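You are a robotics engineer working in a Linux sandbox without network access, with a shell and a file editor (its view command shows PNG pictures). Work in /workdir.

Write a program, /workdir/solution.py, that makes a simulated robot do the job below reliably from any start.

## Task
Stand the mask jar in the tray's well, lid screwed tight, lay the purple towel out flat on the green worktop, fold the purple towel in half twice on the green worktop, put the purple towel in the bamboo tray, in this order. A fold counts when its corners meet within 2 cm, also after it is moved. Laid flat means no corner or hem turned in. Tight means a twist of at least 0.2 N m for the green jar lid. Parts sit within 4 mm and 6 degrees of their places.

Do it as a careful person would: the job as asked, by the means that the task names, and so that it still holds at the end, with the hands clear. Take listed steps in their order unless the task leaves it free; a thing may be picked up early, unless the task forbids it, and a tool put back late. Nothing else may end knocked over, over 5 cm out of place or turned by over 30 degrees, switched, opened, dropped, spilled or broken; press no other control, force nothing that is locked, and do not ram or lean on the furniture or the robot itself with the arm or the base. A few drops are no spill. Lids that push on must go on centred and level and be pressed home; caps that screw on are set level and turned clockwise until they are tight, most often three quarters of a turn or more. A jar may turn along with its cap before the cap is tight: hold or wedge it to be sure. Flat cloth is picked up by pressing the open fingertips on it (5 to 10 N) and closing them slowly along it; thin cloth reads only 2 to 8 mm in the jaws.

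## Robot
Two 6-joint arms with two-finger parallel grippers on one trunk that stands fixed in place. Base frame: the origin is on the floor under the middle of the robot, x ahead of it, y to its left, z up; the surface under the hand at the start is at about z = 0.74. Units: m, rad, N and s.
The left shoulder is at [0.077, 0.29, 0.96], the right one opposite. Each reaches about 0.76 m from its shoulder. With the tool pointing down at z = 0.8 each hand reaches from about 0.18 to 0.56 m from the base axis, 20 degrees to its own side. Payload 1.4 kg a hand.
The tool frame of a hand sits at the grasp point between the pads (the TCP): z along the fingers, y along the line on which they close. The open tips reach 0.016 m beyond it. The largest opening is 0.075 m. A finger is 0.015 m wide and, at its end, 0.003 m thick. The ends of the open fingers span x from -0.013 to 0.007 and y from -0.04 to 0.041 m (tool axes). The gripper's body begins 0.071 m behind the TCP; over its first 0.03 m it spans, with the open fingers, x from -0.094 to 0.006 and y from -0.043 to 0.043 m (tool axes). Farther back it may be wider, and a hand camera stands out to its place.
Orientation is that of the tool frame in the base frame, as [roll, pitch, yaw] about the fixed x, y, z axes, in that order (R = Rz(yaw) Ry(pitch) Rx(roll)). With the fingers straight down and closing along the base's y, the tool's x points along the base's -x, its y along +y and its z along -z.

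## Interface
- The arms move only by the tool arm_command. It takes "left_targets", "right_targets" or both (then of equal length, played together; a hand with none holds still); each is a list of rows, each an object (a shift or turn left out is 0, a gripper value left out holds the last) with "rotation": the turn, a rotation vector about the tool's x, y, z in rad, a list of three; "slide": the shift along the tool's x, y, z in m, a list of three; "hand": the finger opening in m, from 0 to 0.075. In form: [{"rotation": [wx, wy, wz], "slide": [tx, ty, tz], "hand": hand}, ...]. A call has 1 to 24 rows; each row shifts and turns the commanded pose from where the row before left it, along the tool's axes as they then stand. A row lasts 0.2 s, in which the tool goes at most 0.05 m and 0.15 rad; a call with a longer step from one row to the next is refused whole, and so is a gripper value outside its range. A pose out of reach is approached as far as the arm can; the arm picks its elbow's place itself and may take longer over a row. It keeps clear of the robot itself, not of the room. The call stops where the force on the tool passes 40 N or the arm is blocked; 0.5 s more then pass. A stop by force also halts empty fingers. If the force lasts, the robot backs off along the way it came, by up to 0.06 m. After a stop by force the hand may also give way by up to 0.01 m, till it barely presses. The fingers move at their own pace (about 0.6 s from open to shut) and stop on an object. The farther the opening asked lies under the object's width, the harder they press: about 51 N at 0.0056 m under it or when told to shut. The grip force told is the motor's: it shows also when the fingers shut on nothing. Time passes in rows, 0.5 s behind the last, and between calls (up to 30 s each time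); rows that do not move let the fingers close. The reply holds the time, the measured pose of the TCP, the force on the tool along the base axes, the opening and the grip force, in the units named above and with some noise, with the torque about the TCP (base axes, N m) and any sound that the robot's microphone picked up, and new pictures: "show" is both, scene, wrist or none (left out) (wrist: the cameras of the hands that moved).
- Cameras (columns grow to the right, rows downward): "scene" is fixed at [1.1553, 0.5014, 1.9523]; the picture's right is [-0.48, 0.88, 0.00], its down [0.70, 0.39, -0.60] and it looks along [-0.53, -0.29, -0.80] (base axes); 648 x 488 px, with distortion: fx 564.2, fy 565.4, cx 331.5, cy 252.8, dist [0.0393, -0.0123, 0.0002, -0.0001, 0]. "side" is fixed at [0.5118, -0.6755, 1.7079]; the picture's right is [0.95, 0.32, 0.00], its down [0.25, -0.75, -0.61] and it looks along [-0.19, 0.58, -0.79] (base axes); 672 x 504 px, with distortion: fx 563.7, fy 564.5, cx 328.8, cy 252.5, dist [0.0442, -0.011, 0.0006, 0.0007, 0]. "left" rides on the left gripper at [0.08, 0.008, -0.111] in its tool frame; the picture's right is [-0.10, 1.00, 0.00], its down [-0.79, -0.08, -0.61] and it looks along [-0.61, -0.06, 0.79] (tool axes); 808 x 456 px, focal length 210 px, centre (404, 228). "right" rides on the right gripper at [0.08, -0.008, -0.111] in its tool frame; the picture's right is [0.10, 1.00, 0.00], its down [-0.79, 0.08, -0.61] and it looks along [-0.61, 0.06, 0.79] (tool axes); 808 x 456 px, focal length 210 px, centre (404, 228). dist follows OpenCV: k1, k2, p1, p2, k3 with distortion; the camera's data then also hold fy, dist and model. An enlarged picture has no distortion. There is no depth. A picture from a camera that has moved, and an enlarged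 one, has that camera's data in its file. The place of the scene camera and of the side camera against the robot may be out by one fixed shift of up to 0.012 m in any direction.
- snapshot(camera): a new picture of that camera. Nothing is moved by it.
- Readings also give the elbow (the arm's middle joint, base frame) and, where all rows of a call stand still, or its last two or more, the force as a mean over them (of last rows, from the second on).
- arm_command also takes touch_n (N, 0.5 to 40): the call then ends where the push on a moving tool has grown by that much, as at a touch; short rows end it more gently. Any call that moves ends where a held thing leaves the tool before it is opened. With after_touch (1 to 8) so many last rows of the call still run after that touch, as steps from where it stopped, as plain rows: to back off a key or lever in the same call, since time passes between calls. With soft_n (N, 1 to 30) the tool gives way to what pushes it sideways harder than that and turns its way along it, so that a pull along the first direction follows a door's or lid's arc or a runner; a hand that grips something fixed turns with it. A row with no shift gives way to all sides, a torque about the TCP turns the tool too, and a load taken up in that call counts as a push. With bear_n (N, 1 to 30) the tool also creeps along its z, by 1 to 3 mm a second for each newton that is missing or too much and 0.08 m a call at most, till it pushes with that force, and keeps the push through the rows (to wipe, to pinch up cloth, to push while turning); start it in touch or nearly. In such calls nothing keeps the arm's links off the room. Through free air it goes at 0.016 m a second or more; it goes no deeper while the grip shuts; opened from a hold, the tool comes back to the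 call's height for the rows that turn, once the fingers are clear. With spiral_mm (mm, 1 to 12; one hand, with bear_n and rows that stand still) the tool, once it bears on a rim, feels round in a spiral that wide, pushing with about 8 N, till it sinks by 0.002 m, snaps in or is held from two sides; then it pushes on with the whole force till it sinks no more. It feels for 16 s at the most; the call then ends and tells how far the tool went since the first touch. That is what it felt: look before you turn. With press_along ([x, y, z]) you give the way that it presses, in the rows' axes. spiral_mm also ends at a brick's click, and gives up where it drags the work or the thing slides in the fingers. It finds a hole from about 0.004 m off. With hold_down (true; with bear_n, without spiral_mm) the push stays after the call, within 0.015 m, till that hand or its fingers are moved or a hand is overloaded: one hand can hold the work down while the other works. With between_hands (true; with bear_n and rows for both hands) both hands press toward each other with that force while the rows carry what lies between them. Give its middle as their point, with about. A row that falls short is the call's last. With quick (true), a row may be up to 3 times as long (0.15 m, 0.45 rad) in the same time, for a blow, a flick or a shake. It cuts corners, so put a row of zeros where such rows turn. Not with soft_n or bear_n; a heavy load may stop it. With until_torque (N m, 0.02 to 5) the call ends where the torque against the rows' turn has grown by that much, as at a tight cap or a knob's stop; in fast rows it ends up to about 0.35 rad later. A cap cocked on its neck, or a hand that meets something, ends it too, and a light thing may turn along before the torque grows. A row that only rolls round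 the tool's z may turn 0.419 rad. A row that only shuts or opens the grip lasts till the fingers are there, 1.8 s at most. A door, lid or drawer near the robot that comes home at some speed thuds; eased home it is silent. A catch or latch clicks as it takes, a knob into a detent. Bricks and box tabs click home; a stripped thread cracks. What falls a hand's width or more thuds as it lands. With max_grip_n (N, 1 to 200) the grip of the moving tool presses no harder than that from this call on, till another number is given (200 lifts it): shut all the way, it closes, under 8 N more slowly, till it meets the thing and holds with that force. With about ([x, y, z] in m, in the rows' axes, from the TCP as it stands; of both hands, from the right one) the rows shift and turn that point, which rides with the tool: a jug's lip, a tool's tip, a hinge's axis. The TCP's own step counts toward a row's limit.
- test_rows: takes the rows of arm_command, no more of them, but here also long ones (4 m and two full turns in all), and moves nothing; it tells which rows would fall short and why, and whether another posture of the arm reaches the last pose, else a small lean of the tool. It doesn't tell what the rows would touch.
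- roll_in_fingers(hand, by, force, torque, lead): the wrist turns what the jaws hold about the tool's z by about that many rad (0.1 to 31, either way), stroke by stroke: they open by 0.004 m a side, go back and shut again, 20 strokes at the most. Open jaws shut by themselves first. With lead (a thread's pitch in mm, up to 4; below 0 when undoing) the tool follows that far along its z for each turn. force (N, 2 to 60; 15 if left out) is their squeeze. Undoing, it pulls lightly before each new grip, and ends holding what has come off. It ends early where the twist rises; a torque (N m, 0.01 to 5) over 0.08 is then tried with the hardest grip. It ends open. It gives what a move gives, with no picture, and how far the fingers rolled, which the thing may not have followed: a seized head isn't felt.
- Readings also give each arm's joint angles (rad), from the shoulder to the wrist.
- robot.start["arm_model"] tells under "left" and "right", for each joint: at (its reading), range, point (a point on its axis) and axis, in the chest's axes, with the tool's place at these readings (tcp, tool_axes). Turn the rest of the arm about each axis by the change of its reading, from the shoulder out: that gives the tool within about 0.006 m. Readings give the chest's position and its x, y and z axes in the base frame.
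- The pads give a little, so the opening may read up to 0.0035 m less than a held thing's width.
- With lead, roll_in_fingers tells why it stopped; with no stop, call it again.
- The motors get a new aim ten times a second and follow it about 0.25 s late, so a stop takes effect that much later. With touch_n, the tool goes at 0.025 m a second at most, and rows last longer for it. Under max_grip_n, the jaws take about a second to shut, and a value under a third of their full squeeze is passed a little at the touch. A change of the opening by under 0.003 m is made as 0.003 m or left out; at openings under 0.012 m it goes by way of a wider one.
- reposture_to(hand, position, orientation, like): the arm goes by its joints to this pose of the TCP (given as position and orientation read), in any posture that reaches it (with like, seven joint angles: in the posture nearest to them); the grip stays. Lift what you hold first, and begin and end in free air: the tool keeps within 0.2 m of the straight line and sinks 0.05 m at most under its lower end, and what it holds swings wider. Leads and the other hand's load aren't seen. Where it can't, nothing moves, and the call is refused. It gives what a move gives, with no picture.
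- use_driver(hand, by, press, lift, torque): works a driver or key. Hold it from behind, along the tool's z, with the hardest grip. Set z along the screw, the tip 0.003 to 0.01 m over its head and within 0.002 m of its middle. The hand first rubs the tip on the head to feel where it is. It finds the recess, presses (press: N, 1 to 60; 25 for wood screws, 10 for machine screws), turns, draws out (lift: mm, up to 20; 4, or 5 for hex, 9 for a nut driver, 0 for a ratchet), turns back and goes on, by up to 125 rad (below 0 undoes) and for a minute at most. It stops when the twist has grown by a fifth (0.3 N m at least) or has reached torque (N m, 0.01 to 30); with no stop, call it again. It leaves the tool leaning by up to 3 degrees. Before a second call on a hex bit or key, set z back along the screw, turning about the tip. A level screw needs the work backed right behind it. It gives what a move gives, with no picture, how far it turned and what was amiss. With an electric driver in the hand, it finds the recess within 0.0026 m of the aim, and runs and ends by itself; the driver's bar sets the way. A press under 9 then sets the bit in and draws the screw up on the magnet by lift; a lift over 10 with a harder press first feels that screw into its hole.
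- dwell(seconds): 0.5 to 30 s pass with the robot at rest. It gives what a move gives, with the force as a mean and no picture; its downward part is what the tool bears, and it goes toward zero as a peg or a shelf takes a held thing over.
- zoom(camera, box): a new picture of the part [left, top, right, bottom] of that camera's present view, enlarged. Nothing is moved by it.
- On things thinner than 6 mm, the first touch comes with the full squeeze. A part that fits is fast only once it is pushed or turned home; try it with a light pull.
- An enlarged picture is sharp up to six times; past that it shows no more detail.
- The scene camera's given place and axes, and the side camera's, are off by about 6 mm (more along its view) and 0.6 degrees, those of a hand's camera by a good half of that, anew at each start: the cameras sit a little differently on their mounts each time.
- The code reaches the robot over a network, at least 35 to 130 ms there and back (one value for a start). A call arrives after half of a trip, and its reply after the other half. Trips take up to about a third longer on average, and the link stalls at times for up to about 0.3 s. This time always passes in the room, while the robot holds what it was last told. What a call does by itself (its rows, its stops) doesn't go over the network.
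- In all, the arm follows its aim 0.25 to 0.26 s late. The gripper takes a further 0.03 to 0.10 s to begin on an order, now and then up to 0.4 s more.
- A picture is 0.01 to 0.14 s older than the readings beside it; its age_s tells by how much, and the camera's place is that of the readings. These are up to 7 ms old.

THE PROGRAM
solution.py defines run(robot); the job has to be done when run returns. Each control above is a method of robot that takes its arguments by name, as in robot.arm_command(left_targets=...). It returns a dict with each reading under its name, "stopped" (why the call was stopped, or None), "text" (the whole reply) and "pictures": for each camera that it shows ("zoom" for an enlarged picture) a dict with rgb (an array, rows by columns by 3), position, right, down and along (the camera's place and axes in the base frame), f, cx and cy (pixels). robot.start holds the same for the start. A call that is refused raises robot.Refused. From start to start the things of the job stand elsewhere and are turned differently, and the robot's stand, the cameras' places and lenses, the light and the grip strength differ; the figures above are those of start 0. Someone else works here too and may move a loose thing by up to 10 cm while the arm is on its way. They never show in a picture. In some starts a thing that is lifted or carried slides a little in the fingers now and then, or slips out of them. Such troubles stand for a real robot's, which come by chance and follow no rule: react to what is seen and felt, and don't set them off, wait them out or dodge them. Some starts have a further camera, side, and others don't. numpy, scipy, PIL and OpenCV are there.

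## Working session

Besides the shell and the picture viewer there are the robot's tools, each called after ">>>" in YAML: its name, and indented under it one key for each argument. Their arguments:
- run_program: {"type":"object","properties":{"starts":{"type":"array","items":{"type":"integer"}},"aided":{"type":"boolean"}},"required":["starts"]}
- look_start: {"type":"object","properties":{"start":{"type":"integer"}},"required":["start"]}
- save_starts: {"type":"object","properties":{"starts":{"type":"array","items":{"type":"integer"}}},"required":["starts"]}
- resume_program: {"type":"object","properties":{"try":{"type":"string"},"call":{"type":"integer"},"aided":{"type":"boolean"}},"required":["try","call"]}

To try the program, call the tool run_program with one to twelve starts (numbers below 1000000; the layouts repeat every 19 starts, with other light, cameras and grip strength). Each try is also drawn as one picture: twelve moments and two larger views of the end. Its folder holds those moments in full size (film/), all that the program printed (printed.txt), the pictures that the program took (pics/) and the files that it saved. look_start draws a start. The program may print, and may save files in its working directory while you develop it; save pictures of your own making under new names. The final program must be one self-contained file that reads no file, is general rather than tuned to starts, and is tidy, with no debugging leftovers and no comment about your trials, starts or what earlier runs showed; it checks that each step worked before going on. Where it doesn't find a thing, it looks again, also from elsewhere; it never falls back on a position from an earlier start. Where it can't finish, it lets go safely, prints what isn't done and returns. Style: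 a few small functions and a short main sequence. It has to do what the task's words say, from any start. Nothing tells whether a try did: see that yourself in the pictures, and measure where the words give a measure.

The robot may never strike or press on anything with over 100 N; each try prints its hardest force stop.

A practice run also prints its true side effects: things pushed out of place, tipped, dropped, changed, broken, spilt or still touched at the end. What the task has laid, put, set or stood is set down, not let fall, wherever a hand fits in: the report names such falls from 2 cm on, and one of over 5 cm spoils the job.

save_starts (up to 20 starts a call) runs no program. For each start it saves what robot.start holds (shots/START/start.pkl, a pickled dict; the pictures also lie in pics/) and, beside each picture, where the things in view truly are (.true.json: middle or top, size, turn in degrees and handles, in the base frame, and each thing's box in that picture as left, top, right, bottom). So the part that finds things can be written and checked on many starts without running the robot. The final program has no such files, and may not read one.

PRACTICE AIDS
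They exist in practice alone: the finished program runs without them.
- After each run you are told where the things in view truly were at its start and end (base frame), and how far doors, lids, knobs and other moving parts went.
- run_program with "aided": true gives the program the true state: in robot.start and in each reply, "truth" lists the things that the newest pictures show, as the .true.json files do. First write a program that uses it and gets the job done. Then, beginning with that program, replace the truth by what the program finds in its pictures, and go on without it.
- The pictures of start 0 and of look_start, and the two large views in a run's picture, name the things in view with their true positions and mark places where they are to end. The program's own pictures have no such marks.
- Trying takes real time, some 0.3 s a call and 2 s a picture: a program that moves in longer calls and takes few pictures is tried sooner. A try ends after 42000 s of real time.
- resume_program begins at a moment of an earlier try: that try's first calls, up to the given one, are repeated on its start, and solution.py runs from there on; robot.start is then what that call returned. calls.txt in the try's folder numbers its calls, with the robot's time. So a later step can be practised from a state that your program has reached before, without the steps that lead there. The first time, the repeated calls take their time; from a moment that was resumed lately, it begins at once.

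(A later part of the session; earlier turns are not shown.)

>>> run_program:
  starts: [88,89,90,91,92,93,94,95,96,97,98,99]
  aided: true

```text
start 88: the program ran to its end; ended at 488 s after 657 calls; force stops 0; side effects: none; picture: runs/093_start88/film.png
truly, at the start (base frame, m): mask jar middle [0.484, 0.354, 0.764], turned 58.0 degrees; green jar lid middle [0.19, 0.397, 0.747], turned -4.0 degrees; purple towel middle [0.372, 0.141, 0.764], its own corners [[0.296, 0.06, 0.743], [0.467, 0.053, 0.743], [0.499, 0.21, 0.747], [0.288, 0.091, 0.762]], 26% lying open; green worktop top [0.435, 0.038, 0.74], turned -90.0 degrees; tray top [0.301, -0.298, 0.745], turned -90.0 degrees; bamboo tray middle [0.337, -0.298, 0.753], turned -90.0 degrees; tester wipe middle [0.404, 0.567, 0.804], its own corners [[0.373, 0.6, 0.803], [0.375, 0.54, 0.803], [0.435, 0.534, 0.803], [0.433, 0.594, 0.803]], 100% lying open; compact lid middle [0.305, 0.62, 0.814], turned to -0.0 degrees (shut 0.0, open 115.0); blush compact middle [0.305, 0.62, 0.805], turned -90.0 degrees; stray mascara middle [0.395, 0.68, 0.86], turned 0.0 degrees
truly, at the end (base frame, m): mask jar middle [0.438, 0.434, 0.764], turned 46.0 degrees; green jar lid middle [0.19, 0.397, 0.747], turned -4.0 degrees; purple towel middle [0.303, -0.301, 0.758], its own corners [[0.186, -0.254, 0.761], [0.199, -0.253, 0.768], [0.199, -0.242, 0.748], [0.194, -0.255, 0.754]], 26% lying open; green worktop top [0.435, 0.038, 0.74], turned -90.0 degrees; tray top [0.3, -0.298, 0.745], turned -90.0 degrees; tester wipe middle [0.404, 0.567, 0.804], its own corners [[0.373, 0.6, 0.803], [0.375, 0.54, 0.803], [0.435, 0.534, 0.803], [0.433, 0.594, 0.803]], 100% lying open; bamboo tray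 middle [0.337, -0.298, 0.753], turned -90.0 degrees; compact lid middle [0.305, 0.62, 0.814], turned to -0.0 degrees (shut 0.0, open 115.0); blush compact middle [0.305, 0.62, 0.805], turned -90.0 degrees; pink scent flask middle [0.275, -0.583, 0.774], turned -85.0 degrees; atomiser pump middle [0.425, -0.603, 0.782], turned -90.0 degrees; stray mascara middle [0.395, 0.68, 0.86], turned 0.0 degrees; purple scent flask middle [0.291, -0.653, 0.774], turned -87.0 degrees; atomiser pump middle [0.425, -0.653, 0.782], turned -90.0 degrees; pump holder middle [0.425, -0.653, 0.769], turned -90.0 degrees; atomiser pump middle [0.425, -0.703, 0.782], turned -90.0 degrees
truly, parts that move: compact lid turns from 0 (shut) to 115 (open) degrees: -0 at the start, -0 to -0 on the way, -0 at the end
Trying again: the left hand can't reach [0.3 0.4 0.8]
Trying again: the left hand can't reach [0.3 0.4 0.8]
Trying again: the left hand can't reach [0.3 0.4 0.8]
Trying again: the left hand can't reach [0.3 0.4 0.8]
Trying again: the left hand can't reach [0.3 0.4 0.8]
Trying again: the left hand can't reach [0.3 0.4 0.8]
Trying again: the left hand can't reach [0.3 0.4 0.8]
Trying again: the left hand can't reach [0.3 0.4 0.8]
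Trying again: the left hand can't reach [0.3 0.4 0.8]
Trying again: the left hand can't reach [0.3 0.4 0.8]
Trying again: the left hand can't reach [0.3 0.4 0.8]
Trying again: the left hand can't reach [0.3 0.4 0.8]
Trying again: the left hand can't reach [0.3 0.4 0.8]
Trying again: the left hand can't reach [0.3 0.4 0.8]
Trying again: the left hand can't reach [0.3 0.4 0.8]
Trying again: the left hand can't reach [0.3 0.4 0.8]
Trying again: the left hand can't reach [0.3 0.4 0.8]

start 89: the program ran to its end; ended at 1184 s after 991 calls; force stops 0; side effects: none; picture: runs/093_start89/film.png
truly, at the start (base frame, m): mask jar middle [0.328, 0.376, 0.764], turned -78.0 degrees; green jar lid middle [0.495, 0.354, 0.747], turned 57.0 degrees; purple towel middle [0.368, 0.01, 0.766], its own corners [[0.296, -0.061, 0.743], [0.461, -0.083, 0.743], [0.45, 0.109, 0.743], [0.284, -0.035, 0.769]], 26% lying open; green worktop top [0.435, -0.012, 0.74], turned -90.0 degrees; tray top [0.301, -0.348, 0.745], turned -90.0 degrees; compact lid middle [0.305, 0.57, 0.814], turned to -0.0 degrees (shut 0.0, open 115.0); blush compact middle [0.305, 0.57, 0.805], turned -90.0 degrees; stray mascara middle [0.395, 0.63, 0.86], turned 0.0 degrees; tester wipe middle [0.404, 0.517, 0.804], its own corners [[0.373, 0.55, 0.803], [0.375, 0.49, 0.803], [0.435, 0.484, 0.803], [0.433, 0.544, 0.803]], 100% lying open; tester brush middle [0.338, 0.687, 0.808], turned 86.0 degrees; bamboo tray middle [0.337, -0.348, 0.753], turned -90.0 degrees; tester brush middle [0.338, 0.727, 0.808], turned 86.0 degrees; glass cloth middle [0.538, 0.588, 0.803], its own corners [[0.459, 0.66, 0.804], [0.467, 0.512, 0.803], [0.614, 0.517, 0.803], [0.606, 0.665, 0.803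]], 100% lying open
truly, at the end (base frame, m): mask jar middle [0.471, -0.348, 0.769], turned 147.0 degrees; green jar lid middle [0.471, -0.348, 0.791], turned 115.0 degrees; purple towel middle [0.327, 0.014, 0.747], its own corners [[0.19, -0.075, 0.743], [0.335, -0.227, 0.743], [0.525, 0.152, 0.743], [0.269, 0.249, 0.745]], 73% lying open; green worktop top [0.435, -0.012, 0.74], turned -90.0 degrees; tray top [0.301, -0.348, 0.745], turned -90.0 degrees; bamboo tray middle [0.337, -0.348, 0.753], turned -90.0 degrees; compact lid middle [0.305, 0.57, 0.814], turned to -0.0 degrees (shut 0.0, open 115.0); tester wipe middle [0.404, 0.517, 0.804], its own corners [[0.373, 0.55, 0.803], [0.375, 0.49, 0.803], [0.435, 0.484, 0.803], [0.433, 0.544, 0.803]], 100% lying open; blush compact middle [0.305, 0.57, 0.805], turned -90.0 degrees; stray mascara middle [0.395, 0.63, 0.86], turned 0.0 degrees; atomiser pump middle [0.425, -0.653, 0.782], turned -90.0 degrees; tester brush middle [0.338, 0.687, 0.808], turned 86.0 degrees; atomiser pump middle [0.425, -0.703, 0.782], turned -90.0 degrees; pink scent flask middle [0.275, -0.633, 0.774], turned -85.0 degrees; pump holder middle [0.425, -0.703, 0.769], turned -90.0 degrees; gel nail lamp cord middle [0.822, -0.364, 0.952]
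truly, parts that move: compact lid turns from 0 (shut) to 115 (open) degrees: -0 at the start, -0 to -0 on the way, -0 at the end
Trying again: the fingers missed the towel
Trying again: the fingers missed the towel
Trying again: the fingers missed the towel
Trying again: a hand was stopped on its way
Trying again: a hand was stopped on its way
Trying again: a hand was stopped on its way
Trying again: a hand was stopped on its way
Trying again: a hand was stopped on its way
Trying again: a hand was stopped on its way
Trying again: a hand was stopped on its way
Trying again: a hand was stopped on its way
Trying again: a hand was stopped on its way
Trying again: a hand was stopped on its way
Trying again: a hand was stopped on its way
Trying again: a hand was stopped on its way
Trying again: a hand was stopped on its way
Trying again: a hand was stopped on its way
Trying again: a hand was stopped on its way
Trying again: a hand was stopped on its way
Trying again: a hand was stopped on its way
Trying again: a hand was stopped on its way
Trying again: a hand was stopped on its way
Trying again: a hand was stopped on its way
Trying again: a hand was stopped on its way
Trying again: a hand was stopped on its way

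start 90: the program ran to its end; ended at 1529 s after 721 calls; force stops 0; side effects: none; picture: runs/093_start90/film.png
truly, at the start (base frame, m): mask jar middle [0.506, 0.336, 0.764], turned 11.0 degrees; green jar lid middle [0.432, 0.227, 0.747], turned -24.0 degrees; purple towel middle [0.466, 0.062, 0.762], its own corners [[0.374, 0.005, 0.743], [0.54, -0.039, 0.743], [0.602, 0.11, 0.743], [0.375, 0.006, 0.769]], 27% lying open; green worktop top [0.535, -0.012, 0.74], turned -90.0 degrees; tray top [0.401, -0.348, 0.745], turned -90.0 degrees; compact lid middle [0.405, 0.57, 0.814], turned to -0.0 degrees (shut 0.0, open 115.0); blush compact middle [0.405, 0.57, 0.805], turned -90.0 degrees; tester wipe middle [0.504, 0.517, 0.804], its own corners [[0.473, 0.55, 0.803], [0.475, 0.49, 0.803], [0.535, 0.484, 0.803], [0.533, 0.544, 0.803]], 100% lying open; stray mascara middle [0.495, 0.63, 0.86], turned 0.0 degrees; tester brush middle [0.438, 0.687, 0.808], turned 86.0 degrees; bamboo tray middle [0.437, -0.348, 0.753], turned -90.0 degrees; tester brush middle [0.438, 0.727, 0.808], turned 86.0 degrees; glass cloth middle [0.638, 0.588, 0.803], its own corners [[0.559, 0.66, 0.804], [0.567, 0.512, 0.803], [0.714, 0.517, 0.803], [0.706, 0.665, 0.803]], 100% lying open
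truly, at the end (base frame, m): mask jar middle [0.57, -0.347, 0.769], turned -147.0 degrees; green jar lid middle [0.57, -0.347, 0.791], turned -7.0 degrees; purple towel middle [0.4, -0.11, 0.752], its own corners [[0.315, -0.025, 0.75], [0.323, -0.032, 0.764], [0.306, -0.037, 0.743], [0.302, -0.04, 0.749]], 27% lying open; green worktop top [0.535, -0.012, 0.74], turned -90.0 degrees; tray top [0.4, -0.348, 0.745], turned -90.0 degrees; compact lid middle [0.405, 0.57, 0.814], turned to -0.0 degrees (shut 0.0, open 115.0); blush compact middle [0.405, 0.57, 0.805], turned -90.0 degrees; bamboo tray middle [0.437, -0.348, 0.753], turned -90.0 degrees; tester wipe middle [0.504, 0.517, 0.804], its own corners [[0.473, 0.55, 0.803], [0.475, 0.49, 0.803], [0.535, 0.484, 0.803], [0.533, 0.544, 0.803]], 100% lying open; pink scent flask middle [0.375, -0.633, 0.774], turned -85.0 degrees; stray mascara middle [0.495, 0.63, 0.86], turned 0.0 degrees; tester brush middle [0.438, 0.687, 0.808], turned 86.0 degrees; purple scent flask middle [0.391, -0.703, 0.774], turned -87.0 degrees; tester brush middle [0.438, 0.727, 0.808], turned 86.0 degrees; atomiser pump middle [0.525, -0.653, 0.782], turned -90.0 degrees; atomiser pump middle [0.525, -0.703, 0.782], turned -90.0 degrees
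truly, parts that move: compact lid turns from 0 (shut) to 115 (open) degrees: -0 at the start, -0 to -0 on the way, -0 at the end
Trying again: the fingers missed the towel

start 91: the program ran to its end; ended at 1558 s after 748 calls; force stops 0; side effects: none; picture: runs/093_start91/film.png
truly, at the start (base frame, m): mask jar middle [0.674, 0.35, 0.764], turned -63.0 degrees; green jar lid middle [0.506, 0.318, 0.747], turned 99.0 degrees; purple towel middle [0.498, 0.033, 0.764], its own corners [[0.412, 0.013, 0.743], [0.532, -0.09, 0.743], [0.633, 0.034, 0.759], [0.398, 0.012, 0.777]], 27% lying open; tray top [0.401, -0.298, 0.745], turned -90.0 degrees; compact lid middle [0.405, 0.62, 0.814], turned to -0.0 degrees (shut 0.0, open 115.0); blush compact middle [0.405, 0.62, 0.805], turned -90.0 degrees; tester wipe middle [0.504, 0.567, 0.804], its own corners [[0.473, 0.6, 0.803], [0.475, 0.54, 0.803], [0.535, 0.534, 0.803], [0.533, 0.594, 0.803]], 100% lying open; stray mascara middle [0.495, 0.68, 0.86], turned 0.0 degrees; bamboo tray middle [0.437, -0.298, 0.753], turned -90.0 degrees; tester brush middle [0.438, 0.737, 0.808], turned 86.0 degrees; tester brush middle [0.438, 0.777, 0.808], turned 86.0 degrees
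truly, at the end (base frame, m): mask jar middle [0.571, -0.298, 0.769], turned 132.0 degrees; green jar lid middle [0.571, -0.298, 0.791], turned 103.0 degrees; purple towel middle [0.401, -0.308, 0.758], its own corners [[0.286, -0.252, 0.759], [0.306, -0.237, 0.769], [0.299, -0.251, 0.748], [0.298, -0.253, 0.754]], 27% lying open; green worktop top [0.535, 0.038, 0.74], turned -90.0 degrees; tray top [0.401, -0.298, 0.745], turned -90.0 degrees; pink scent flask middle [0.375, -0.583, 0.774], turned -85.0 degrees; compact lid middle [0.405, 0.62, 0.814], turned to -0.0 degrees (shut 0.0, open 115.0); blush compact middle [0.405, 0.62, 0.805], turned -90.0 degrees; bamboo tray middle [0.437, -0.298, 0.753], turned -90.0 degrees; tester wipe middle [0.504, 0.567, 0.804], its own corners [[0.473, 0.6, 0.803], [0.475, 0.54, 0.803], [0.535, 0.534, 0.803], [0.533, 0.594, 0.803]], 100% lying open; purple scent flask middle [0.391, -0.653, 0.774], turned -87.0 degrees; atomiser pump middle [0.525, -0.603, 0.782], turned -90.0 degrees; stray mascara middle [0.495, 0.68, 0.86], turned 0.0 degrees; atomiser pump middle [0.525, -0.653, 0.782], turned -90.0 degrees; teal scent flask middle [0.383, -0.722, 0.774], turned -97.0 degrees; pump holder middle [0.525, -0.653, 0.769], turned -90.0 degrees
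truly, parts that move: compact lid turns from 0 (shut) to 115 (open) degrees: -0 at the start, -0 to -0 on the way, -0 at the end
The fold is not true: the towel is spread out again.
Trying again: the fingers missed the towel

start 92: the program ran to its end; ended at 402 s after 248 calls; force stops 0; side effects: none; picture: runs/093_start92/film.png
truly, at the start (base frame, m): mask jar middle [0.365, 0.344, 0.764], turned -161.0 degrees; green jar lid middle [0.238, 0.479, 0.747], turned -127.0 degrees; purple towel middle [0.407, 0.213, 0.765], its own corners [[0.326, 0.16, 0.743], [0.48, 0.102, 0.743], [0.52, 0.29, 0.743], [0.307, 0.196, 0.777]], 27% lying open; green worktop top [0.435, 0.088, 0.74], turned -90.0 degrees; tray top [0.301, -0.248, 0.745], turned -90.0 degrees; bamboo tray middle [0.337, -0.248, 0.753], turned -90.0 degrees; tester wipe middle [0.404, 0.617, 0.804], its own corners [[0.373, 0.65, 0.803], [0.375, 0.59, 0.803], [0.435, 0.584, 0.803], [0.433, 0.644, 0.803]], 100% lying open; compact lid middle [0.305, 0.67, 0.814], turned to -0.0 degrees (shut 0.0, open 115.0); blush compact middle [0.305, 0.67, 0.805], turned -90.0 degrees
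truly, at the end (base frame, m): mask jar middle [0.47, -0.248, 0.769], turned 73.0 degrees; green jar lid middle [0.47, -0.248, 0.791], turned -133.0 degrees; purple towel middle [0.315, -0.258, 0.757], its own corners [[0.208, -0.191, 0.762], [0.227, -0.189, 0.765], [0.225, -0.19, 0.748], [0.214, -0.194, 0.755]], 26% lying open; green worktop top [0.435, 0.088, 0.74], turned -90.0 degrees; tray top [0.301, -0.248, 0.745], turned -90.0 degrees; pink scent flask middle [0.275, -0.533, 0.774], turned -85.0 degrees; atomiser pump middle [0.425, -0.553, 0.782], turned -90.0 degrees; purple scent flask middle [0.291, -0.603, 0.774], turned -87.0 degrees; bamboo tray middle [0.337, -0.248, 0.753], turned -90.0 degrees; tester wipe middle [0.404, 0.617, 0.804], its own corners [[0.373, 0.65, 0.803], [0.375, 0.59, 0.803], [0.435, 0.584, 0.803], [0.433, 0.644, 0.803]], 100% lying open; atomiser pump middle [0.425, -0.603, 0.782], turned -90.0 degrees; compact lid middle [0.305, 0.67, 0.814], turned to -0.0 degrees (shut 0.0, open 115.0); blush compact middle [0.305, 0.67, 0.805], turned -90.0 degrees; pump holder middle [0.425, -0.603, 0.769], turned -90.0 degrees; teal scent flask middle [0.283, -0.672, 0.774], turned -97.0 degrees; atomiser pump middle [0.425, -0.653, 0.782], turned -90.0 degrees
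truly, parts that move: compact lid turns from 0 (shut) to 115 (open) degrees: -0 at the start, -0 to -0 on the way, -0 at the end

start 93: the program ran to its end; ended at 1860 s after 890 calls; force stops 0; side effects: none; picture: runs/093_start93/film.png
truly, at the start (base frame, m): mask jar middle [0.545, 0.267, 0.764], turned -86.0 degrees; green jar lid middle [0.253, 0.324, 0.747], turned 68.0 degrees; purple towel middle [0.439, 0.132, 0.765], its own corners [[0.364, 0.059, 0.743], [0.528, 0.044, 0.743], [0.533, 0.218, 0.766], [0.354, 0.078, 0.773]], 26% lying open; green worktop top [0.435, 0.038, 0.74], turned -90.0 degrees; tray top [0.301, -0.298, 0.745], turned -90.0 degrees; compact lid middle [0.305, 0.62, 0.814], turned to -0.0 degrees (shut 0.0, open 115.0); blush compact middle [0.305, 0.62, 0.805], turned -90.0 degrees; tester wipe middle [0.404, 0.567, 0.804], its own corners [[0.373, 0.6, 0.803], [0.375, 0.54, 0.803], [0.435, 0.534, 0.803], [0.433, 0.594, 0.803]], 100% lying open; stray mascara middle [0.395, 0.68, 0.86], turned 0.0 degrees; bamboo tray middle [0.337, -0.298, 0.753], turned -90.0 degrees; tester brush middle [0.338, 0.737, 0.808], turned 86.0 degrees; tester brush middle [0.338, 0.777, 0.808], turned 86.0 degrees; glass cloth middle [0.538, 0.638, 0.803], its own corners [[0.459, 0.71, 0.804], [0.467, 0.562, 0.803], [0.614, 0.567, 0.803], [0.606, 0.715, 0.803]], 100% lying open
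truly, at the end (base frame, m): mask jar middle [0.47, -0.298, 0.769], turned 89.0 degrees; green jar lid middle [0.47, -0.298, 0.791], turned 68.0 degrees; purple towel middle [0.316, -0.052, 0.753], its own corners [[0.399, -0.14, 0.743], [0.404, -0.134, 0.754], [0.406, -0.127, 0.758], [0.398, -0.134, 0.766]], 26% lying open; green worktop top [0.435, 0.038, 0.74], turned -90.0 degrees; tray top [0.301, -0.298, 0.745], turned -90.0 degrees; tester wipe middle [0.404, 0.567, 0.804], its own corners [[0.373, 0.6, 0.803], [0.375, 0.54, 0.803], [0.435, 0.534, 0.803], [0.433, 0.594, 0.803]], 100% lying open; compact lid middle [0.305, 0.62, 0.814], turned to -0.0 degrees (shut 0.0, open 115.0); bamboo tray middle [0.337, -0.298, 0.753], turned -90.0 degrees; blush compact middle [0.305, 0.62, 0.805], turned -90.0 degrees; pink scent flask middle [0.275, -0.583, 0.774], turned -85.0 degrees; atomiser pump middle [0.425, -0.603, 0.782], turned -90.0 degrees; stray mascara middle [0.395, 0.68, 0.86], turned 0.0 degrees; purple scent flask middle [0.291, -0.653, 0.774], turned -87.0 degrees; atomiser pump middle [0.425, -0.653, 0.782], turned -90.0 degrees; pump holder middle [0.425, -0.653, 0.769], turned -90.0 degrees; tester brush middle [0.338, 0.737, 0.808], turned 86.0 degrees
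truly, parts that move: compact lid turns from 0 (shut) to 115 (open) degrees: -0 at the start, -0 to -0 on the way, -0 at the end
Trying again: the fingers missed the towel
Trying again: the fingers missed the towel
Trying again: the fingers missed the towel
Trying again: the fingers missed the towel

start 94: the program ran to its end; ended at 906 s after 473 calls; force stops 0; side effects: none; picture: runs/093_start94/film.png
truly, at the start (base frame, m): mask jar middle [0.497, 0.258, 0.764], turned 128.0 degrees; green jar lid middle [0.583, 0.413, 0.747], turned -122.0 degrees; purple towel middle [0.464, 0.122, 0.765], its own corners [[0.378, 0.099, 0.743], [0.499, -0.004, 0.743], [0.568, 0.149, 0.743], [0.366, 0.103, 0.778]], 26% lying open; green worktop top [0.435, 0.038, 0.74], turned -90.0 degrees; tray top [0.301, -0.298, 0.745], turned -90.0 degrees; compact lid middle [0.305, 0.62, 0.814], turned to -0.0 degrees (shut 0.0, open 115.0); blush compact middle [0.305, 0.62, 0.805], turned -90.0 degrees; tester wipe middle [0.404, 0.567, 0.804], its own corners [[0.373, 0.6, 0.803], [0.375, 0.54, 0.803], [0.435, 0.534, 0.803], [0.433, 0.594, 0.803]], 100% lying open; stray mascara middle [0.395, 0.68, 0.86], turned 0.0 degrees; bamboo tray middle [0.337, -0.298, 0.753], turned -90.0 degrees; tester brush middle [0.338, 0.737, 0.808], turned 86.0 degrees; tester brush middle [0.338, 0.777, 0.808], turned 86.0 degrees; glass cloth middle [0.538, 0.638, 0.803], its own corners [[0.459, 0.71, 0.804], [0.467, 0.562, 0.803], [0.614, 0.567, 0.803], [0.606, 0.715, 0.803]], 100% lying open
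truly, at the end (base frame, m): mask jar middle [0.471, -0.298, 0.769], turned -40.0 degrees; green jar lid middle [0.471, -0.298, 0.791], turned -131.0 degrees; purple towel middle [0.306, -0.307, 0.758], its own corners [[0.201, -0.249, 0.766], [0.191, -0.255, 0.764], [0.199, -0.264, 0.754], [0.207, -0.246, 0.749]], 26% lying open; green worktop top [0.435, 0.038, 0.74], turned -90.0 degrees; tray top [0.301, -0.298, 0.745], turned -90.0 degrees; tester wipe middle [0.404, 0.567, 0.804], its own corners [[0.373, 0.6, 0.803], [0.375, 0.54, 0.803], [0.435, 0.534, 0.803], [0.433, 0.594, 0.803]], 100% lying open; bamboo tray middle [0.337, -0.298, 0.753], turned -90.0 degrees; compact lid middle [0.305, 0.62, 0.814], turned to -0.0 degrees (shut 0.0, open 115.0); pink scent flask middle [0.275, -0.583, 0.774], turned -85.0 degrees; blush compact middle [0.305, 0.62, 0.805], turned -90.0 degrees; atomiser pump middle [0.425, -0.603, 0.782], turned -90.0 degrees; stray mascara middle [0.395, 0.68, 0.86], turned 0.0 degrees; purple scent flask middle [0.291, -0.653, 0.774], turned -87.0 degrees; atomiser pump middle [0.425, -0.653, 0.782], turned -90.0 degrees; pump holder middle [0.425, -0.653, 0.769], turned -90.0 degrees; atomiser pump middle [0.425, -0.703, 0.782], turned -90.0 degrees
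truly, parts that move: compact lid turns from 0 (shut) to 115 (open) degrees: -0 at the start, -0 to -0 on the way, -0 at the end
Trying again: no way was found to stroke the towel
Trying again: a hand was stopped over the towel

start 95: the program ran to its end; ended at 1289 s after 561 calls; force stops 0; side effects: none; picture: runs/093_start95/film.png
truly, at the start (base frame, m): mask jar middle [0.412, 0.37, 0.764], turned 0.0 degrees; green jar lid middle [0.506, 0.371, 0.747], turned 146.0 degrees; purple towel middle [0.357, 0.093, 0.764], its own corners [[0.27, 0.072, 0.743], [0.391, -0.031, 0.743], [0.471, 0.134, 0.743], [0.257, 0.111, 0.765]], 26% lying open; green worktop top [0.435, -0.012, 0.74], turned -90.0 degrees; tray top [0.301, -0.348, 0.745], turned -90.0 degrees; compact lid middle [0.305, 0.57, 0.814], turned to -0.0 degrees (shut 0.0, open 115.0); blush compact middle [0.305, 0.57, 0.805], turned -90.0 degrees; stray mascara middle [0.395, 0.63, 0.86], turned 0.0 degrees; tester wipe middle [0.404, 0.517, 0.804], its own corners [[0.373, 0.55, 0.803], [0.375, 0.49, 0.803], [0.435, 0.484, 0.803], [0.433, 0.544, 0.803]], 100% lying open; tester brush middle [0.338, 0.687, 0.808], turned 86.0 degrees; tester brush middle [0.338, 0.727, 0.808], turned 86.0 degrees; glass cloth middle [0.538, 0.588, 0.803], its own corners [[0.459, 0.66, 0.804], [0.467, 0.512, 0.803], [0.614, 0.517, 0.803], [0.606, 0.665, 0.803]], 100% lying open; bamboo tray middle [0.337, -0.348, 0.753], turned -90.0 degrees
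truly, at the end (base frame, m): mask jar middle [0.47, -0.347, 0.769], turned -133.0 degrees; green jar lid middle [0.47, -0.347, 0.791], turned -170.0 degrees; purple towel middle [0.305, -0.111, 0.752], its own corners [[0.192, -0.063, 0.754], [0.206, -0.057, 0.763], [0.2, -0.068, 0.743], [0.195, -0.063, 0.749]], 27% lying open; green worktop top [0.435, -0.012, 0.74], turned -90.0 degrees; tray top [0.301, -0.347, 0.745], turned -90.0 degrees; compact lid middle [0.305, 0.57, 0.814], turned to -0.0 degrees (shut 0.0, open 115.0); blush compact middle [0.305, 0.57, 0.805], turned -90.0 degrees; tester wipe middle [0.404, 0.517, 0.804], its own corners [[0.373, 0.55, 0.803], [0.375, 0.49, 0.803], [0.435, 0.484, 0.803], [0.433, 0.544, 0.803]], 100% lying open; bamboo tray middle [0.337, -0.347, 0.753], turned -90.0 degrees; stray mascara middle [0.395, 0.63, 0.86], turned 0.0 degrees; pink scent flask middle [0.275, -0.633, 0.774], turned -85.0 degrees; atomiser pump middle [0.425, -0.653, 0.782], turned -90.0 degrees; tester brush middle [0.338, 0.687, 0.808], turned 86.0 degrees; purple scent flask middle [0.291, -0.703, 0.774], turned -87.0 degrees; glass cloth middle [0.538, 0.588, 0.803], its own corners [[0.459, 0.66, 0.804], [0.467, 0.512, 0.803], [0.614, 0.517, 0.803], [0.606, 0.665, 0.803]], 100% lying open; tester brush middle [0.338, 0.727, 0.808], turned 86.0 degrees
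truly, parts that move: compact lid turns from 0 (shut) to 115 (open) degrees: -0 at the start, -0 to -0 on the way, -0 at the end

start 96: the program ran to its end; ended at 756 s after 432 calls; force stops 0; side effects: none; picture: runs/093_start96/film.png
truly, at the start (base frame, m): mask jar middle [0.62, 0.358, 0.764], turned 161.0 degrees; green jar lid middle [0.433, 0.34, 0.747], turned 95.0 degrees; purple towel middle [0.547, 0.082, 0.763], its own corners [[0.455, 0.028, 0.743], [0.62, -0.02, 0.743], [0.675, 0.13, 0.743], [0.455, 0.035, 0.776]], 27% lying open; green worktop top [0.585, 0.038, 0.74], turned -90.0 degrees; tray top [0.451, -0.298, 0.745], turned -90.0 degrees; compact lid middle [0.455, 0.62, 0.814], turned to -0.0 degrees (shut 0.0, open 115.0); blush compact middle [0.455, 0.62, 0.805], turned -90.0 degrees; tester wipe middle [0.554, 0.567, 0.804], its own corners [[0.523, 0.6, 0.803], [0.525, 0.54, 0.803], [0.585, 0.534, 0.803], [0.583, 0.594, 0.803]], 100% lying open; stray mascara middle [0.545, 0.68, 0.86], turned 0.0 degrees; tester brush middle [0.488, 0.737, 0.808], turned 86.0 degrees; bamboo tray middle [0.487, -0.298, 0.753], turned -90.0 degrees; tester brush middle [0.488, 0.777, 0.808], turned 86.0 degrees
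truly, at the end (base frame, m): mask jar middle [0.62, -0.297, 0.769], turned 54.0 degrees; green jar lid middle [0.62, -0.297, 0.791], turned 113.0 degrees; purple towel middle [0.451, -0.3, 0.757], its own corners [[0.336, -0.243, 0.76], [0.354, -0.239, 0.767], [0.354, -0.243, 0.748], [0.344, -0.244, 0.754]], 26% lying open; green worktop top [0.585, 0.038, 0.74], turned -90.0 degrees; tray top [0.451, -0.297, 0.745], turned -90.0 degrees; pink scent flask middle [0.425, -0.583, 0.774], turned -85.0 degrees; compact lid middle [0.455, 0.62, 0.814], turned to -0.0 degrees (shut 0.0, open 115.0); blush compact middle [0.455, 0.62, 0.805], turned -90.0 degrees; bamboo tray middle [0.487, -0.297, 0.753], turned -90.0 degrees; tester wipe middle [0.554, 0.567, 0.804], its own corners [[0.523, 0.6, 0.803], [0.525, 0.54, 0.803], [0.585, 0.534, 0.803], [0.583, 0.594, 0.803]], 100% lying open; purple scent flask middle [0.441, -0.653, 0.774], turned -87.0 degrees; stray mascara middle [0.545, 0.68, 0.86], turned 0.0 degrees; atomiser pump middle [0.575, -0.603, 0.782], turned -90.0 degrees; teal scent flask middle [0.433, -0.722, 0.774], turned -97.0 degrees; atomiser pump middle [0.575, -0.653, 0.782], turned -90.0 degrees; tester brush middle [0.488, 0.737, 0.808], turned 86.0 degrees
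truly, parts that move: compact lid turns from 0 (shut) to 115 (open) degrees: -0 at the start, -0 to -0 on the way, -0 at the end
Trying again: a hand was stopped on its way
Trying again: the right hand missed the jar
Trying again: the right hand missed the jar

start 97: the program ran to its end; ended at 1437 s after 632 calls; force stops 0; side effects: none; picture: runs/093_start97/film.png
truly, at the start (base frame, m): mask jar middle [0.554, 0.383, 0.764], turned -53.0 degrees; green jar lid middle [0.461, 0.219, 0.747], turned -75.0 degrees; purple towel middle [0.354, 0.099, 0.764], its own corners [[0.278, 0.022, 0.743], [0.45, 0.011, 0.743], [0.445, 0.189, 0.754], [0.276, 0.038, 0.772]], 27% lying open; green worktop top [0.435, -0.012, 0.74], turned -90.0 degrees; tray top [0.301, -0.348, 0.745], turned -90.0 degrees; compact lid middle [0.305, 0.57, 0.814], turned to -0.0 degrees (shut 0.0, open 115.0); blush compact middle [0.305, 0.57, 0.805], turned -90.0 degrees; tester wipe middle [0.404, 0.517, 0.804], its own corners [[0.373, 0.55, 0.803], [0.375, 0.49, 0.803], [0.435, 0.484, 0.803], [0.433, 0.544, 0.803]], 100% lying open; stray mascara middle [0.395, 0.63, 0.86], turned 0.0 degrees; tester brush middle [0.338, 0.687, 0.808], turned 86.0 degrees; bamboo tray middle [0.337, -0.348, 0.753], turned -90.0 degrees; tester brush middle [0.338, 0.727, 0.808], turned 86.0 degrees; glass cloth middle [0.538, 0.588, 0.803], its own corners [[0.459, 0.66, 0.804], [0.467, 0.512, 0.803], [0.614, 0.517, 0.803], [0.606, 0.665, 0.803]], 100% lying open
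truly, at the end (base frame, m): mask jar middle [0.554, 0.383, 0.764], turned -53.0 degrees; green jar lid middle [0.483, 0.296, 0.747], turned -77.0 degrees; purple towel middle [0.299, -0.1, 0.752], its own corners [[0.185, -0.054, 0.755], [0.2, -0.057, 0.765], [0.193, -0.051, 0.743], [0.185, -0.051, 0.75]], 26% lying open; green worktop top [0.435, -0.012, 0.74], turned -90.0 degrees; tray top [0.301, -0.348, 0.745], turned -90.0 degrees; compact lid middle [0.305, 0.57, 0.814], turned to -0.0 degrees (shut 0.0, open 115.0); blush compact middle [0.305, 0.57, 0.805], turned -90.0 degrees; bamboo tray middle [0.337, -0.348, 0.753], turned -90.0 degrees; tester wipe middle [0.404, 0.517, 0.804], its own corners [[0.373, 0.55, 0.803], [0.375, 0.49, 0.803], [0.435, 0.484, 0.803], [0.433, 0.544, 0.803]], 100% lying open; stray mascara middle [0.395, 0.63, 0.86], turned 0.0 degrees; pink scent flask middle [0.275, -0.633, 0.774], turned -85.0 degrees; atomiser pump middle [0.425, -0.653, 0.782], turned -90.0 degrees; tester brush middle [0.338, 0.687, 0.808], turned 86.0 degrees; purple scent flask middle [0.291, -0.703, 0.774], turned -87.0 degrees; glass cloth middle [0.538, 0.588, 0.803], its own corners [[0.459, 0.66, 0.804], [0.467, 0.512, 0.803], [0.614, 0.517, 0.803], [0.606, 0.665, 0.803]], 100% lying open; tester brush middle [0.338, 0.727, 0.808], turned 86.0 degrees
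truly, parts that move: compact lid turns from 0 (shut) to 115 (open) degrees: -0 at the start, -0 to -0 on the way, -0 at the end
Trying again: the jar isn't where it was seen
Trying again: the jar isn't where it was seen
Trying again: the jar isn't where it was seen
Trying again: the jar isn't where it was seen
Trying again: the jar isn't where it was seen
Trying again: the jar isn't where it was seen
Trying again: the jar isn't where it was seen
Trying again: the jar isn't where it was seen
Trying again: the jar isn't where it was seen
Trying again: the jar isn't where it was seen
Trying again: the jar isn't where it was seen
Trying again: the jar isn't where it was seen
Trying again: the jar isn't where it was seen
Trying again: the jar isn't where it was seen
Trying again: the jar isn't where it was seen
Trying again: the jar isn't where it was seen
Trying again: the jar isn't where it was seen
Trying again: the jar isn't where it was seen
Trying again: the jar isn't where it was seen

start 98: the program ran to its end; ended at 1545 s after 692 calls; force stops 0; side effects: none; picture: runs/093_start98/film.png
truly, at the start (base frame, m): mask jar middle [0.559, 0.282, 0.764], turned 117.0 degrees; green jar lid middle [0.297, 0.427, 0.747], turned 39.0 degrees; purple towel middle [0.525, 0.118, 0.764], its own corners [[0.438, 0.046, 0.743], [0.606, 0.015, 0.743], [0.593, 0.191, 0.762], [0.436, 0.079, 0.773]], 26% lying open; green worktop top [0.535, 0.038, 0.74], turned -90.0 degrees; tray top [0.401, -0.298, 0.745], turned -90.0 degrees; compact lid middle [0.405, 0.62, 0.814], turned to -0.0 degrees (shut 0.0, open 115.0); blush compact middle [0.405, 0.62, 0.805], turned -90.0 degrees; tester wipe middle [0.504, 0.567, 0.804], its own corners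 [[0.473, 0.6, 0.803], [0.475, 0.54, 0.803], [0.535, 0.534, 0.803], [0.533, 0.594, 0.803]], 100% lying open; stray mascara middle [0.495, 0.68, 0.86], turned 0.0 degrees; tester brush middle [0.438, 0.737, 0.808], turned 86.0 degrees; bamboo tray middle [0.437, -0.298, 0.753], turned -90.0 degrees; tester brush middle [0.438, 0.777, 0.808], turned 86.0 degrees
truly, at the end (base frame, m): mask jar middle [0.569, -0.298, 0.769], turned -24.0 degrees; green jar lid middle [0.569, -0.298, 0.791], turned 50.0 degrees; purple towel middle [0.415, -0.053, 0.751], its own corners [[0.505, -0.136, 0.754], [0.495, -0.124, 0.762], [0.503, -0.133, 0.743], [0.505, -0.133, 0.748]], 26% lying open; green worktop top [0.535, 0.038, 0.74], turned -90.0 degrees; tray top [0.4, -0.298, 0.745], turned -90.0 degrees; compact lid middle [0.405, 0.62, 0.814], turned to -0.0 degrees (shut 0.0, open 115.0); pink scent flask middle [0.375, -0.583, 0.774], turned -85.0 degrees; blush compact middle [0.405, 0.62, 0.805], turned -90.0 degrees; bamboo tray middle [0.436, -0.298, 0.753], turned -90.0 degrees; tester wipe middle [0.504, 0.567, 0.804], its own corners [[0.473, 0.6, 0.803], [0.475, 0.54, 0.803], [0.535, 0.534, 0.803], [0.533, 0.594, 0.803]], 100% lying open; purple scent flask middle [0.391, -0.653, 0.774], turned -87.0 degrees; stray mascara middle [0.495, 0.68, 0.86], turned 0.0 degrees; atomiser pump middle [0.525, -0.603, 0.782], turned -90.0 degrees; teal scent flask middle [0.383, -0.722, 0.774], turned -97.0 degrees; atomiser pump middle [0.525, -0.653, 0.782], turned -90.0 degrees; tester brush middle [0.438, 0.737, 0.808], turned 86.0 degrees
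truly, parts that move: compact lid turns from 0 (shut) to 115 (open) degrees: -0 at the start, -0 to -0 on the way, -0 at the end
Trying again: the towel was lost on the way
Trying again: no way was found to stroke the towel

start 99: the program ran to its end; ended at 1410 s after 668 calls; force stops 0; side effects: none; picture: runs/093_start99/film.png
truly, at the start (base frame, m): mask jar middle [0.332, 0.252, 0.764], turned -62.0 degrees; green jar lid middle [0.66, 0.279, 0.747], turned 65.0 degrees; purple towel middle [0.562, 0.068, 0.763], its own corners [[0.467, 0.021, 0.743], [0.619, -0.05, 0.743], [0.712, 0.092, 0.749], [0.469, 0.046, 0.769]], 28% lying open; green worktop top [0.535, -0.012, 0.74], turned -90.0 degrees; tray top [0.401, -0.348, 0.745], turned -90.0 degrees; compact lid middle [0.405, 0.57, 0.814], turned to -0.0 degrees (shut 0.0, open 115.0); blush compact middle [0.405, 0.57, 0.805], turned -90.0 degrees; tester wipe middle [0.504, 0.517, 0.804], its own corners [[0.473, 0.55, 0.803], [0.475, 0.49, 0.803], [0.535, 0.484, 0.803], [0.533, 0.544, 0.803]], 100% lying open; stray mascara middle [0.495, 0.63, 0.86], turned 0.0 degrees; tester brush middle [0.438, 0.687, 0.808], turned 86.0 degrees; bamboo tray middle [0.437, -0.348, 0.753], turned -90.0 degrees; tester brush middle [0.438, 0.727, 0.808], turned 86.0 degrees; glass cloth middle [0.638, 0.588, 0.803], its own corners [[0.559, 0.66, 0.804], [0.567, 0.512, 0.803], [0.714, 0.517, 0.803], [0.706, 0.665, 0.803]], 100% lying open
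truly, at the end (base frame, m): mask jar middle [0.572, -0.348, 0.769], turned 159.0 degrees; green jar lid middle [0.572, -0.348, 0.791], turned 71.0 degrees; purple towel middle [0.412, -0.099, 0.752], its own corners [[0.521, -0.146, 0.743], [0.528, -0.139, 0.743], [0.516, -0.153, 0.751], [0.508, -0.155, 0.768]], 26% lying open; green worktop top [0.535, -0.012, 0.74], turned -90.0 degrees; tray top [0.402, -0.348, 0.745], turned -90.0 degrees; compact lid middle [0.405, 0.57, 0.814], turned to -0.0 degrees (shut 0.0, open 115.0); blush compact middle [0.405, 0.57, 0.805], turned -90.0 degrees; bamboo tray middle [0.438, -0.348, 0.753], turned -90.0 degrees; tester wipe middle [0.504, 0.517, 0.804], its own corners [[0.473, 0.55, 0.803], [0.475, 0.49, 0.803], [0.535, 0.484, 0.803], [0.533, 0.544, 0.803]], 100% lying open; pink scent flask middle [0.375, -0.633, 0.774], turned -85.0 degrees; stray mascara middle [0.495, 0.63, 0.86], turned 0.0 degrees; tester brush middle [0.438, 0.687, 0.808], turned 86.0 degrees; purple scent flask middle [0.391, -0.703, 0.774], turned -87.0 degrees; atomiser pump middle [0.525, -0.653, 0.782], turned -90.0 degrees; tester brush middle [0.438, 0.727, 0.808], turned 86.0 degrees; atomiser pump middle [0.525, -0.703, 0.782], turned -90.0 degrees
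truly, parts that move: compact lid turns from 0 (shut) to 115 (open) degrees: -0 at the start, -0 to -0 on the way, -0 at the end
Trying again: a hand was stopped over the towel
```

```bash
cd /workdir/dev; cat > hs.py <<'EOF'
import sys,re,glob
# compact towel history: python3 hs.py run [starts]
for f in sorted(glob.glob(f'/workdir/runs/{sys.argv[1]}_start*/dev.txt'),key=lambda f:int(f.split('start')[-1].split('/')[0])):
    s=f.split('start')[-1].split('/')[0]
    if sys.argv[2:] and s not in sys.argv[2:]: continue
    out=[];last=None
    for l in open(f):
        w=l.split()
        if len(w)<2: continue
        if w[1]=='shape':
            if last=='pinch': continue
            out.append(f' {w[0]}:{w[2][1:4] if w[2][0]=="0" else w[2][:4]}')
        elif w[1] in('stretch','swept','slid'): out.append({'stretch':'L','swept':'W','slid':'S'}[w[1]])
        elif w[1]=='FAILED': out.append('!')
        elif w[1]=='REDO': out.append('REDO'+''.join(w[2:]))
        elif w[1]=='FOLD1': out.append('F1'+re.sub(r'\s','',' '.join(re.findall(r'\[[-\d, ]*\]',l)[:4:2])))
        elif w[1] in('FOLD2','SHOVED','END','FINAL'): out.append({'FOLD2':'F2','SHOVED':'s','END':'E','FINAL':' FINAL'}[w[1]]+'='+w[-1])
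        elif w[0] in('JAR','TOWEL','CHECK'): out.append(' '+w[0][0]+w[-1][0])
        elif w[0].startswith('Traceback'): out.append(' CRASH')
        if w[0]!='!': last=w[1]
    print(s,''.join(out))
EOF
python3 hs.py 093
```

```text
88 !!!!!!!!!!!!!!! JF 447:.25L 471:.77W 481:.96L 500:1.01F1[12,12][-3,7] 526:.52F2=13 562:.26s=13 571:.28E=18 581:.26 TT FINAL=18!! CF
89  JT 144:.24L 210:.47L 228:.44L 248:.44L 268:.41L 309:.24! 321:.25! 333:.26! 345:.26L 372:.43L 399:.44L 422:.47L 443:.50L 462:.50L 485:.53W!!!!!!!!!!!!!!!!!!!!! TF FINAL=481! CT
90  JT 163:.26L 189:.86W 199:.95L 218:.97L 237:.96L 257:.79W 267:.75L 287:.94L 307:.95! 316:.96L 336:.76L 355:.80W 365:.76L 384:.91L 403:.74W 413:.65L 452:.90W 462:.96L 481:.99F1[9,12][-2,8] 507:.51F2=20 543:.27s=19 552:.27s=21 561:.27s=20 570:.27s=21 579:.27s=20 588:.27s=21 597:.26s=21 606:.27s=23 615:.26s=20 624:.27s=23 633:.27s=21 642:.27s=23 651:.27s=22 660:.27s=25 669:.26s=22 678:.27s=24 687:.27s=22 696:.27s=24 705:.26s=22 TF FINAL=22 CT
91  JT 159:.25S 165:.35L 190:.46L 212:.49L 291:.86W 301:.91L 320:1.01F1[2,13][-2,5] 346:.51F2=12 378:.27s=13 387:.28s=14 396:.28s=14 405:.28s=15 414:.28s=15 423:.28s=16 432:.28s=16 441:.28s=17 450:.28s=17 459:.28s=18 468:.28s=19 477:.28REDO[167.221.7]L 498:.47L 522:.45L 544:.47L 563:.30! 601:.52L 621:.88W 631:.92W 641:.97S 647:.98L 666:1.01F1[-5,6][3,4] 692:.52F2=17 724:.28s=16 733:.29E=25 743:.27 TT FINAL=25 CT
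92  JT 142:.25L 166:1.00F1[15,9][3,15] 192:.52F2=17 224:.27s=16 233:.27E=19 243:.26 TT FINAL=19 CT
93  JT 159:.25L 184:.58L 220:.45L 237:.44S 244:.44! 258:.45L 277:.45L 316:.50L 336:.56! 348:.55L 370:.58L 410:.55L 431:.43L 451:.45L 476:.55L 495:.58L 516:.60L 535:.61L 554:.60L 574:.61L 593:.56! 605:.58L 625:.48L 649:.51L 670:.44L 698:.75W 708:.72! 717:.73L 738:.81W 749:.67L 770:.84L 789:1.00F1[5,-11][6,-4] 815:.51F2=9 847:.26s=10 856:.27s=13 865:.27s=12 874:.27s=15 TF FINAL=15 CT
94  JT 175:.26L 202:.51! 229:.75L 248:.90W 258:.62! 277:.77L 316:.90L 335:.90L 353:.80L 372:.98L 391:1.02F1[-3,-14][6,-6] 417:.51F2=14 449:.27s=14 458:.28E=20 468:.27 TT FINAL=20 CT
95  JT 139:.25L 163:1.00F1[8,6][3,10] 189:.51F2=14 221:.27s=14 230:.28s=15 239:.27s=14 248:.28s=15 257:.27s=15 266:.28s=14 275:.27s=15 284:.28s=14 293:.27s=16 302:.28s=15 311:.27s=16 320:.28s=15 329:.27s=16 338:.28s=16 347:.27s=16 356:.28s=16 365:.27s=17 374:.28s=16 383:.27s=17 392:.28s=16 401:.27s=18 410:.28s=16 419:.27s=18 428:.28s=16 437:.27s=18 446:.28s=17 455:.27s=18 464:.28s=15 473:.27s=16 482:.28s=15 491:.27s=15 500:.28s=15 509:.27s=15 518:.28s=14 527:.27s=16 536:.28s=15 545:.27s=15 TF FINAL=15 CT
96 !!! JT 262:.26S 268:.35S 274:.37L 296:.59L 316:.48L 342:1.00F1[9,7][5,11] 368:.52F2=19 400:.27s=19 409:.27E=19 419:.26s=18 427:.27 TT FINAL=18 CT
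97 !!!!!!!!!!!!!!!! JF 158:.30L 184:.97L 203:.99L 222:.98F1[11,6][-1,13] 248:.52F2=17 284:.26s=17 293:.27s=18 302:.27s=17 311:.27s=17 320:.27s=17 329:.27s=18 338:.27s=18 347:.27s=18 356:.27s=18 365:.27s=18 374:.27s=17 383:.26s=17 392:.27s=17 401:.26s=18 410:.27s=17 419:.27s=17 428:.27s=17 437:.26s=17 446:.27s=17 455:.26s=17 464:.27s=16 473:.26s=17 482:.27s=16 491:.27s=16 500:.27s=16 509:.26s=16 518:.27s=16 527:.26s=17 536:.27s=16 545:.26s=16 554:.27s=16 563:.26s=16 572:.27s=17 581:.26s=16 590:.27s=16 TF FINAL=16!!! CF
98  JT 158:.25S 164:.35S 170:.38L 195:.39L 215:.33L 235:.25L 257:.31! 273:.34L 321:.98L 340:1.00L 360:1.01L 380:.81! 388:.80L 407:1.00F1[19,13][1,4] 433:.51F2=19 469:.27s=19 478:.27s=19 487:.27s=17 496:.27s=17 505:.27s=16 514:.27s=17 523:.27s=16 532:.27s=15 541:.27s=16 550:.27s=16 559:.27s=16 568:.27s=15 577:.27s=16 586:.27s=16 595:.27s=17 604:.27s=16 613:.27s=15 622:.27s=16 631:.27s=16 640:.27s=15 649:.27s=15 658:.27s=15 667:.27s=15 676:.27s=16 TF FINAL=16 CT
99  JT 161:.26S 167:.42L 187:.46L 214:.96L 234:.95W 244:.89W 254:.84W 264:.86! 275:.86W 285:.92L 305:.98L 325:.81W 335:.61S 341:.66L 362:.64L 380:.80L 401:1.00F1[-11,-14][4,-11] 427:.52F2=20 463:.26s=20 472:.27s=22 481:.27s=19 490:.27s=22 499:.27s=20 508:.27s=23 517:.27s=21 526:.27s=24 535:.27s=22 544:.27s=25 553:.27s=21 562:.27s=25 571:.27s=23 580:.27s=25 589:.27s=23 598:.27s=25 607:.27s=23 616:.28s=24 625:.27s=23 634:.28s=25 643:.27s=23 652:.27s=26 TF FINAL=26 CT
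```

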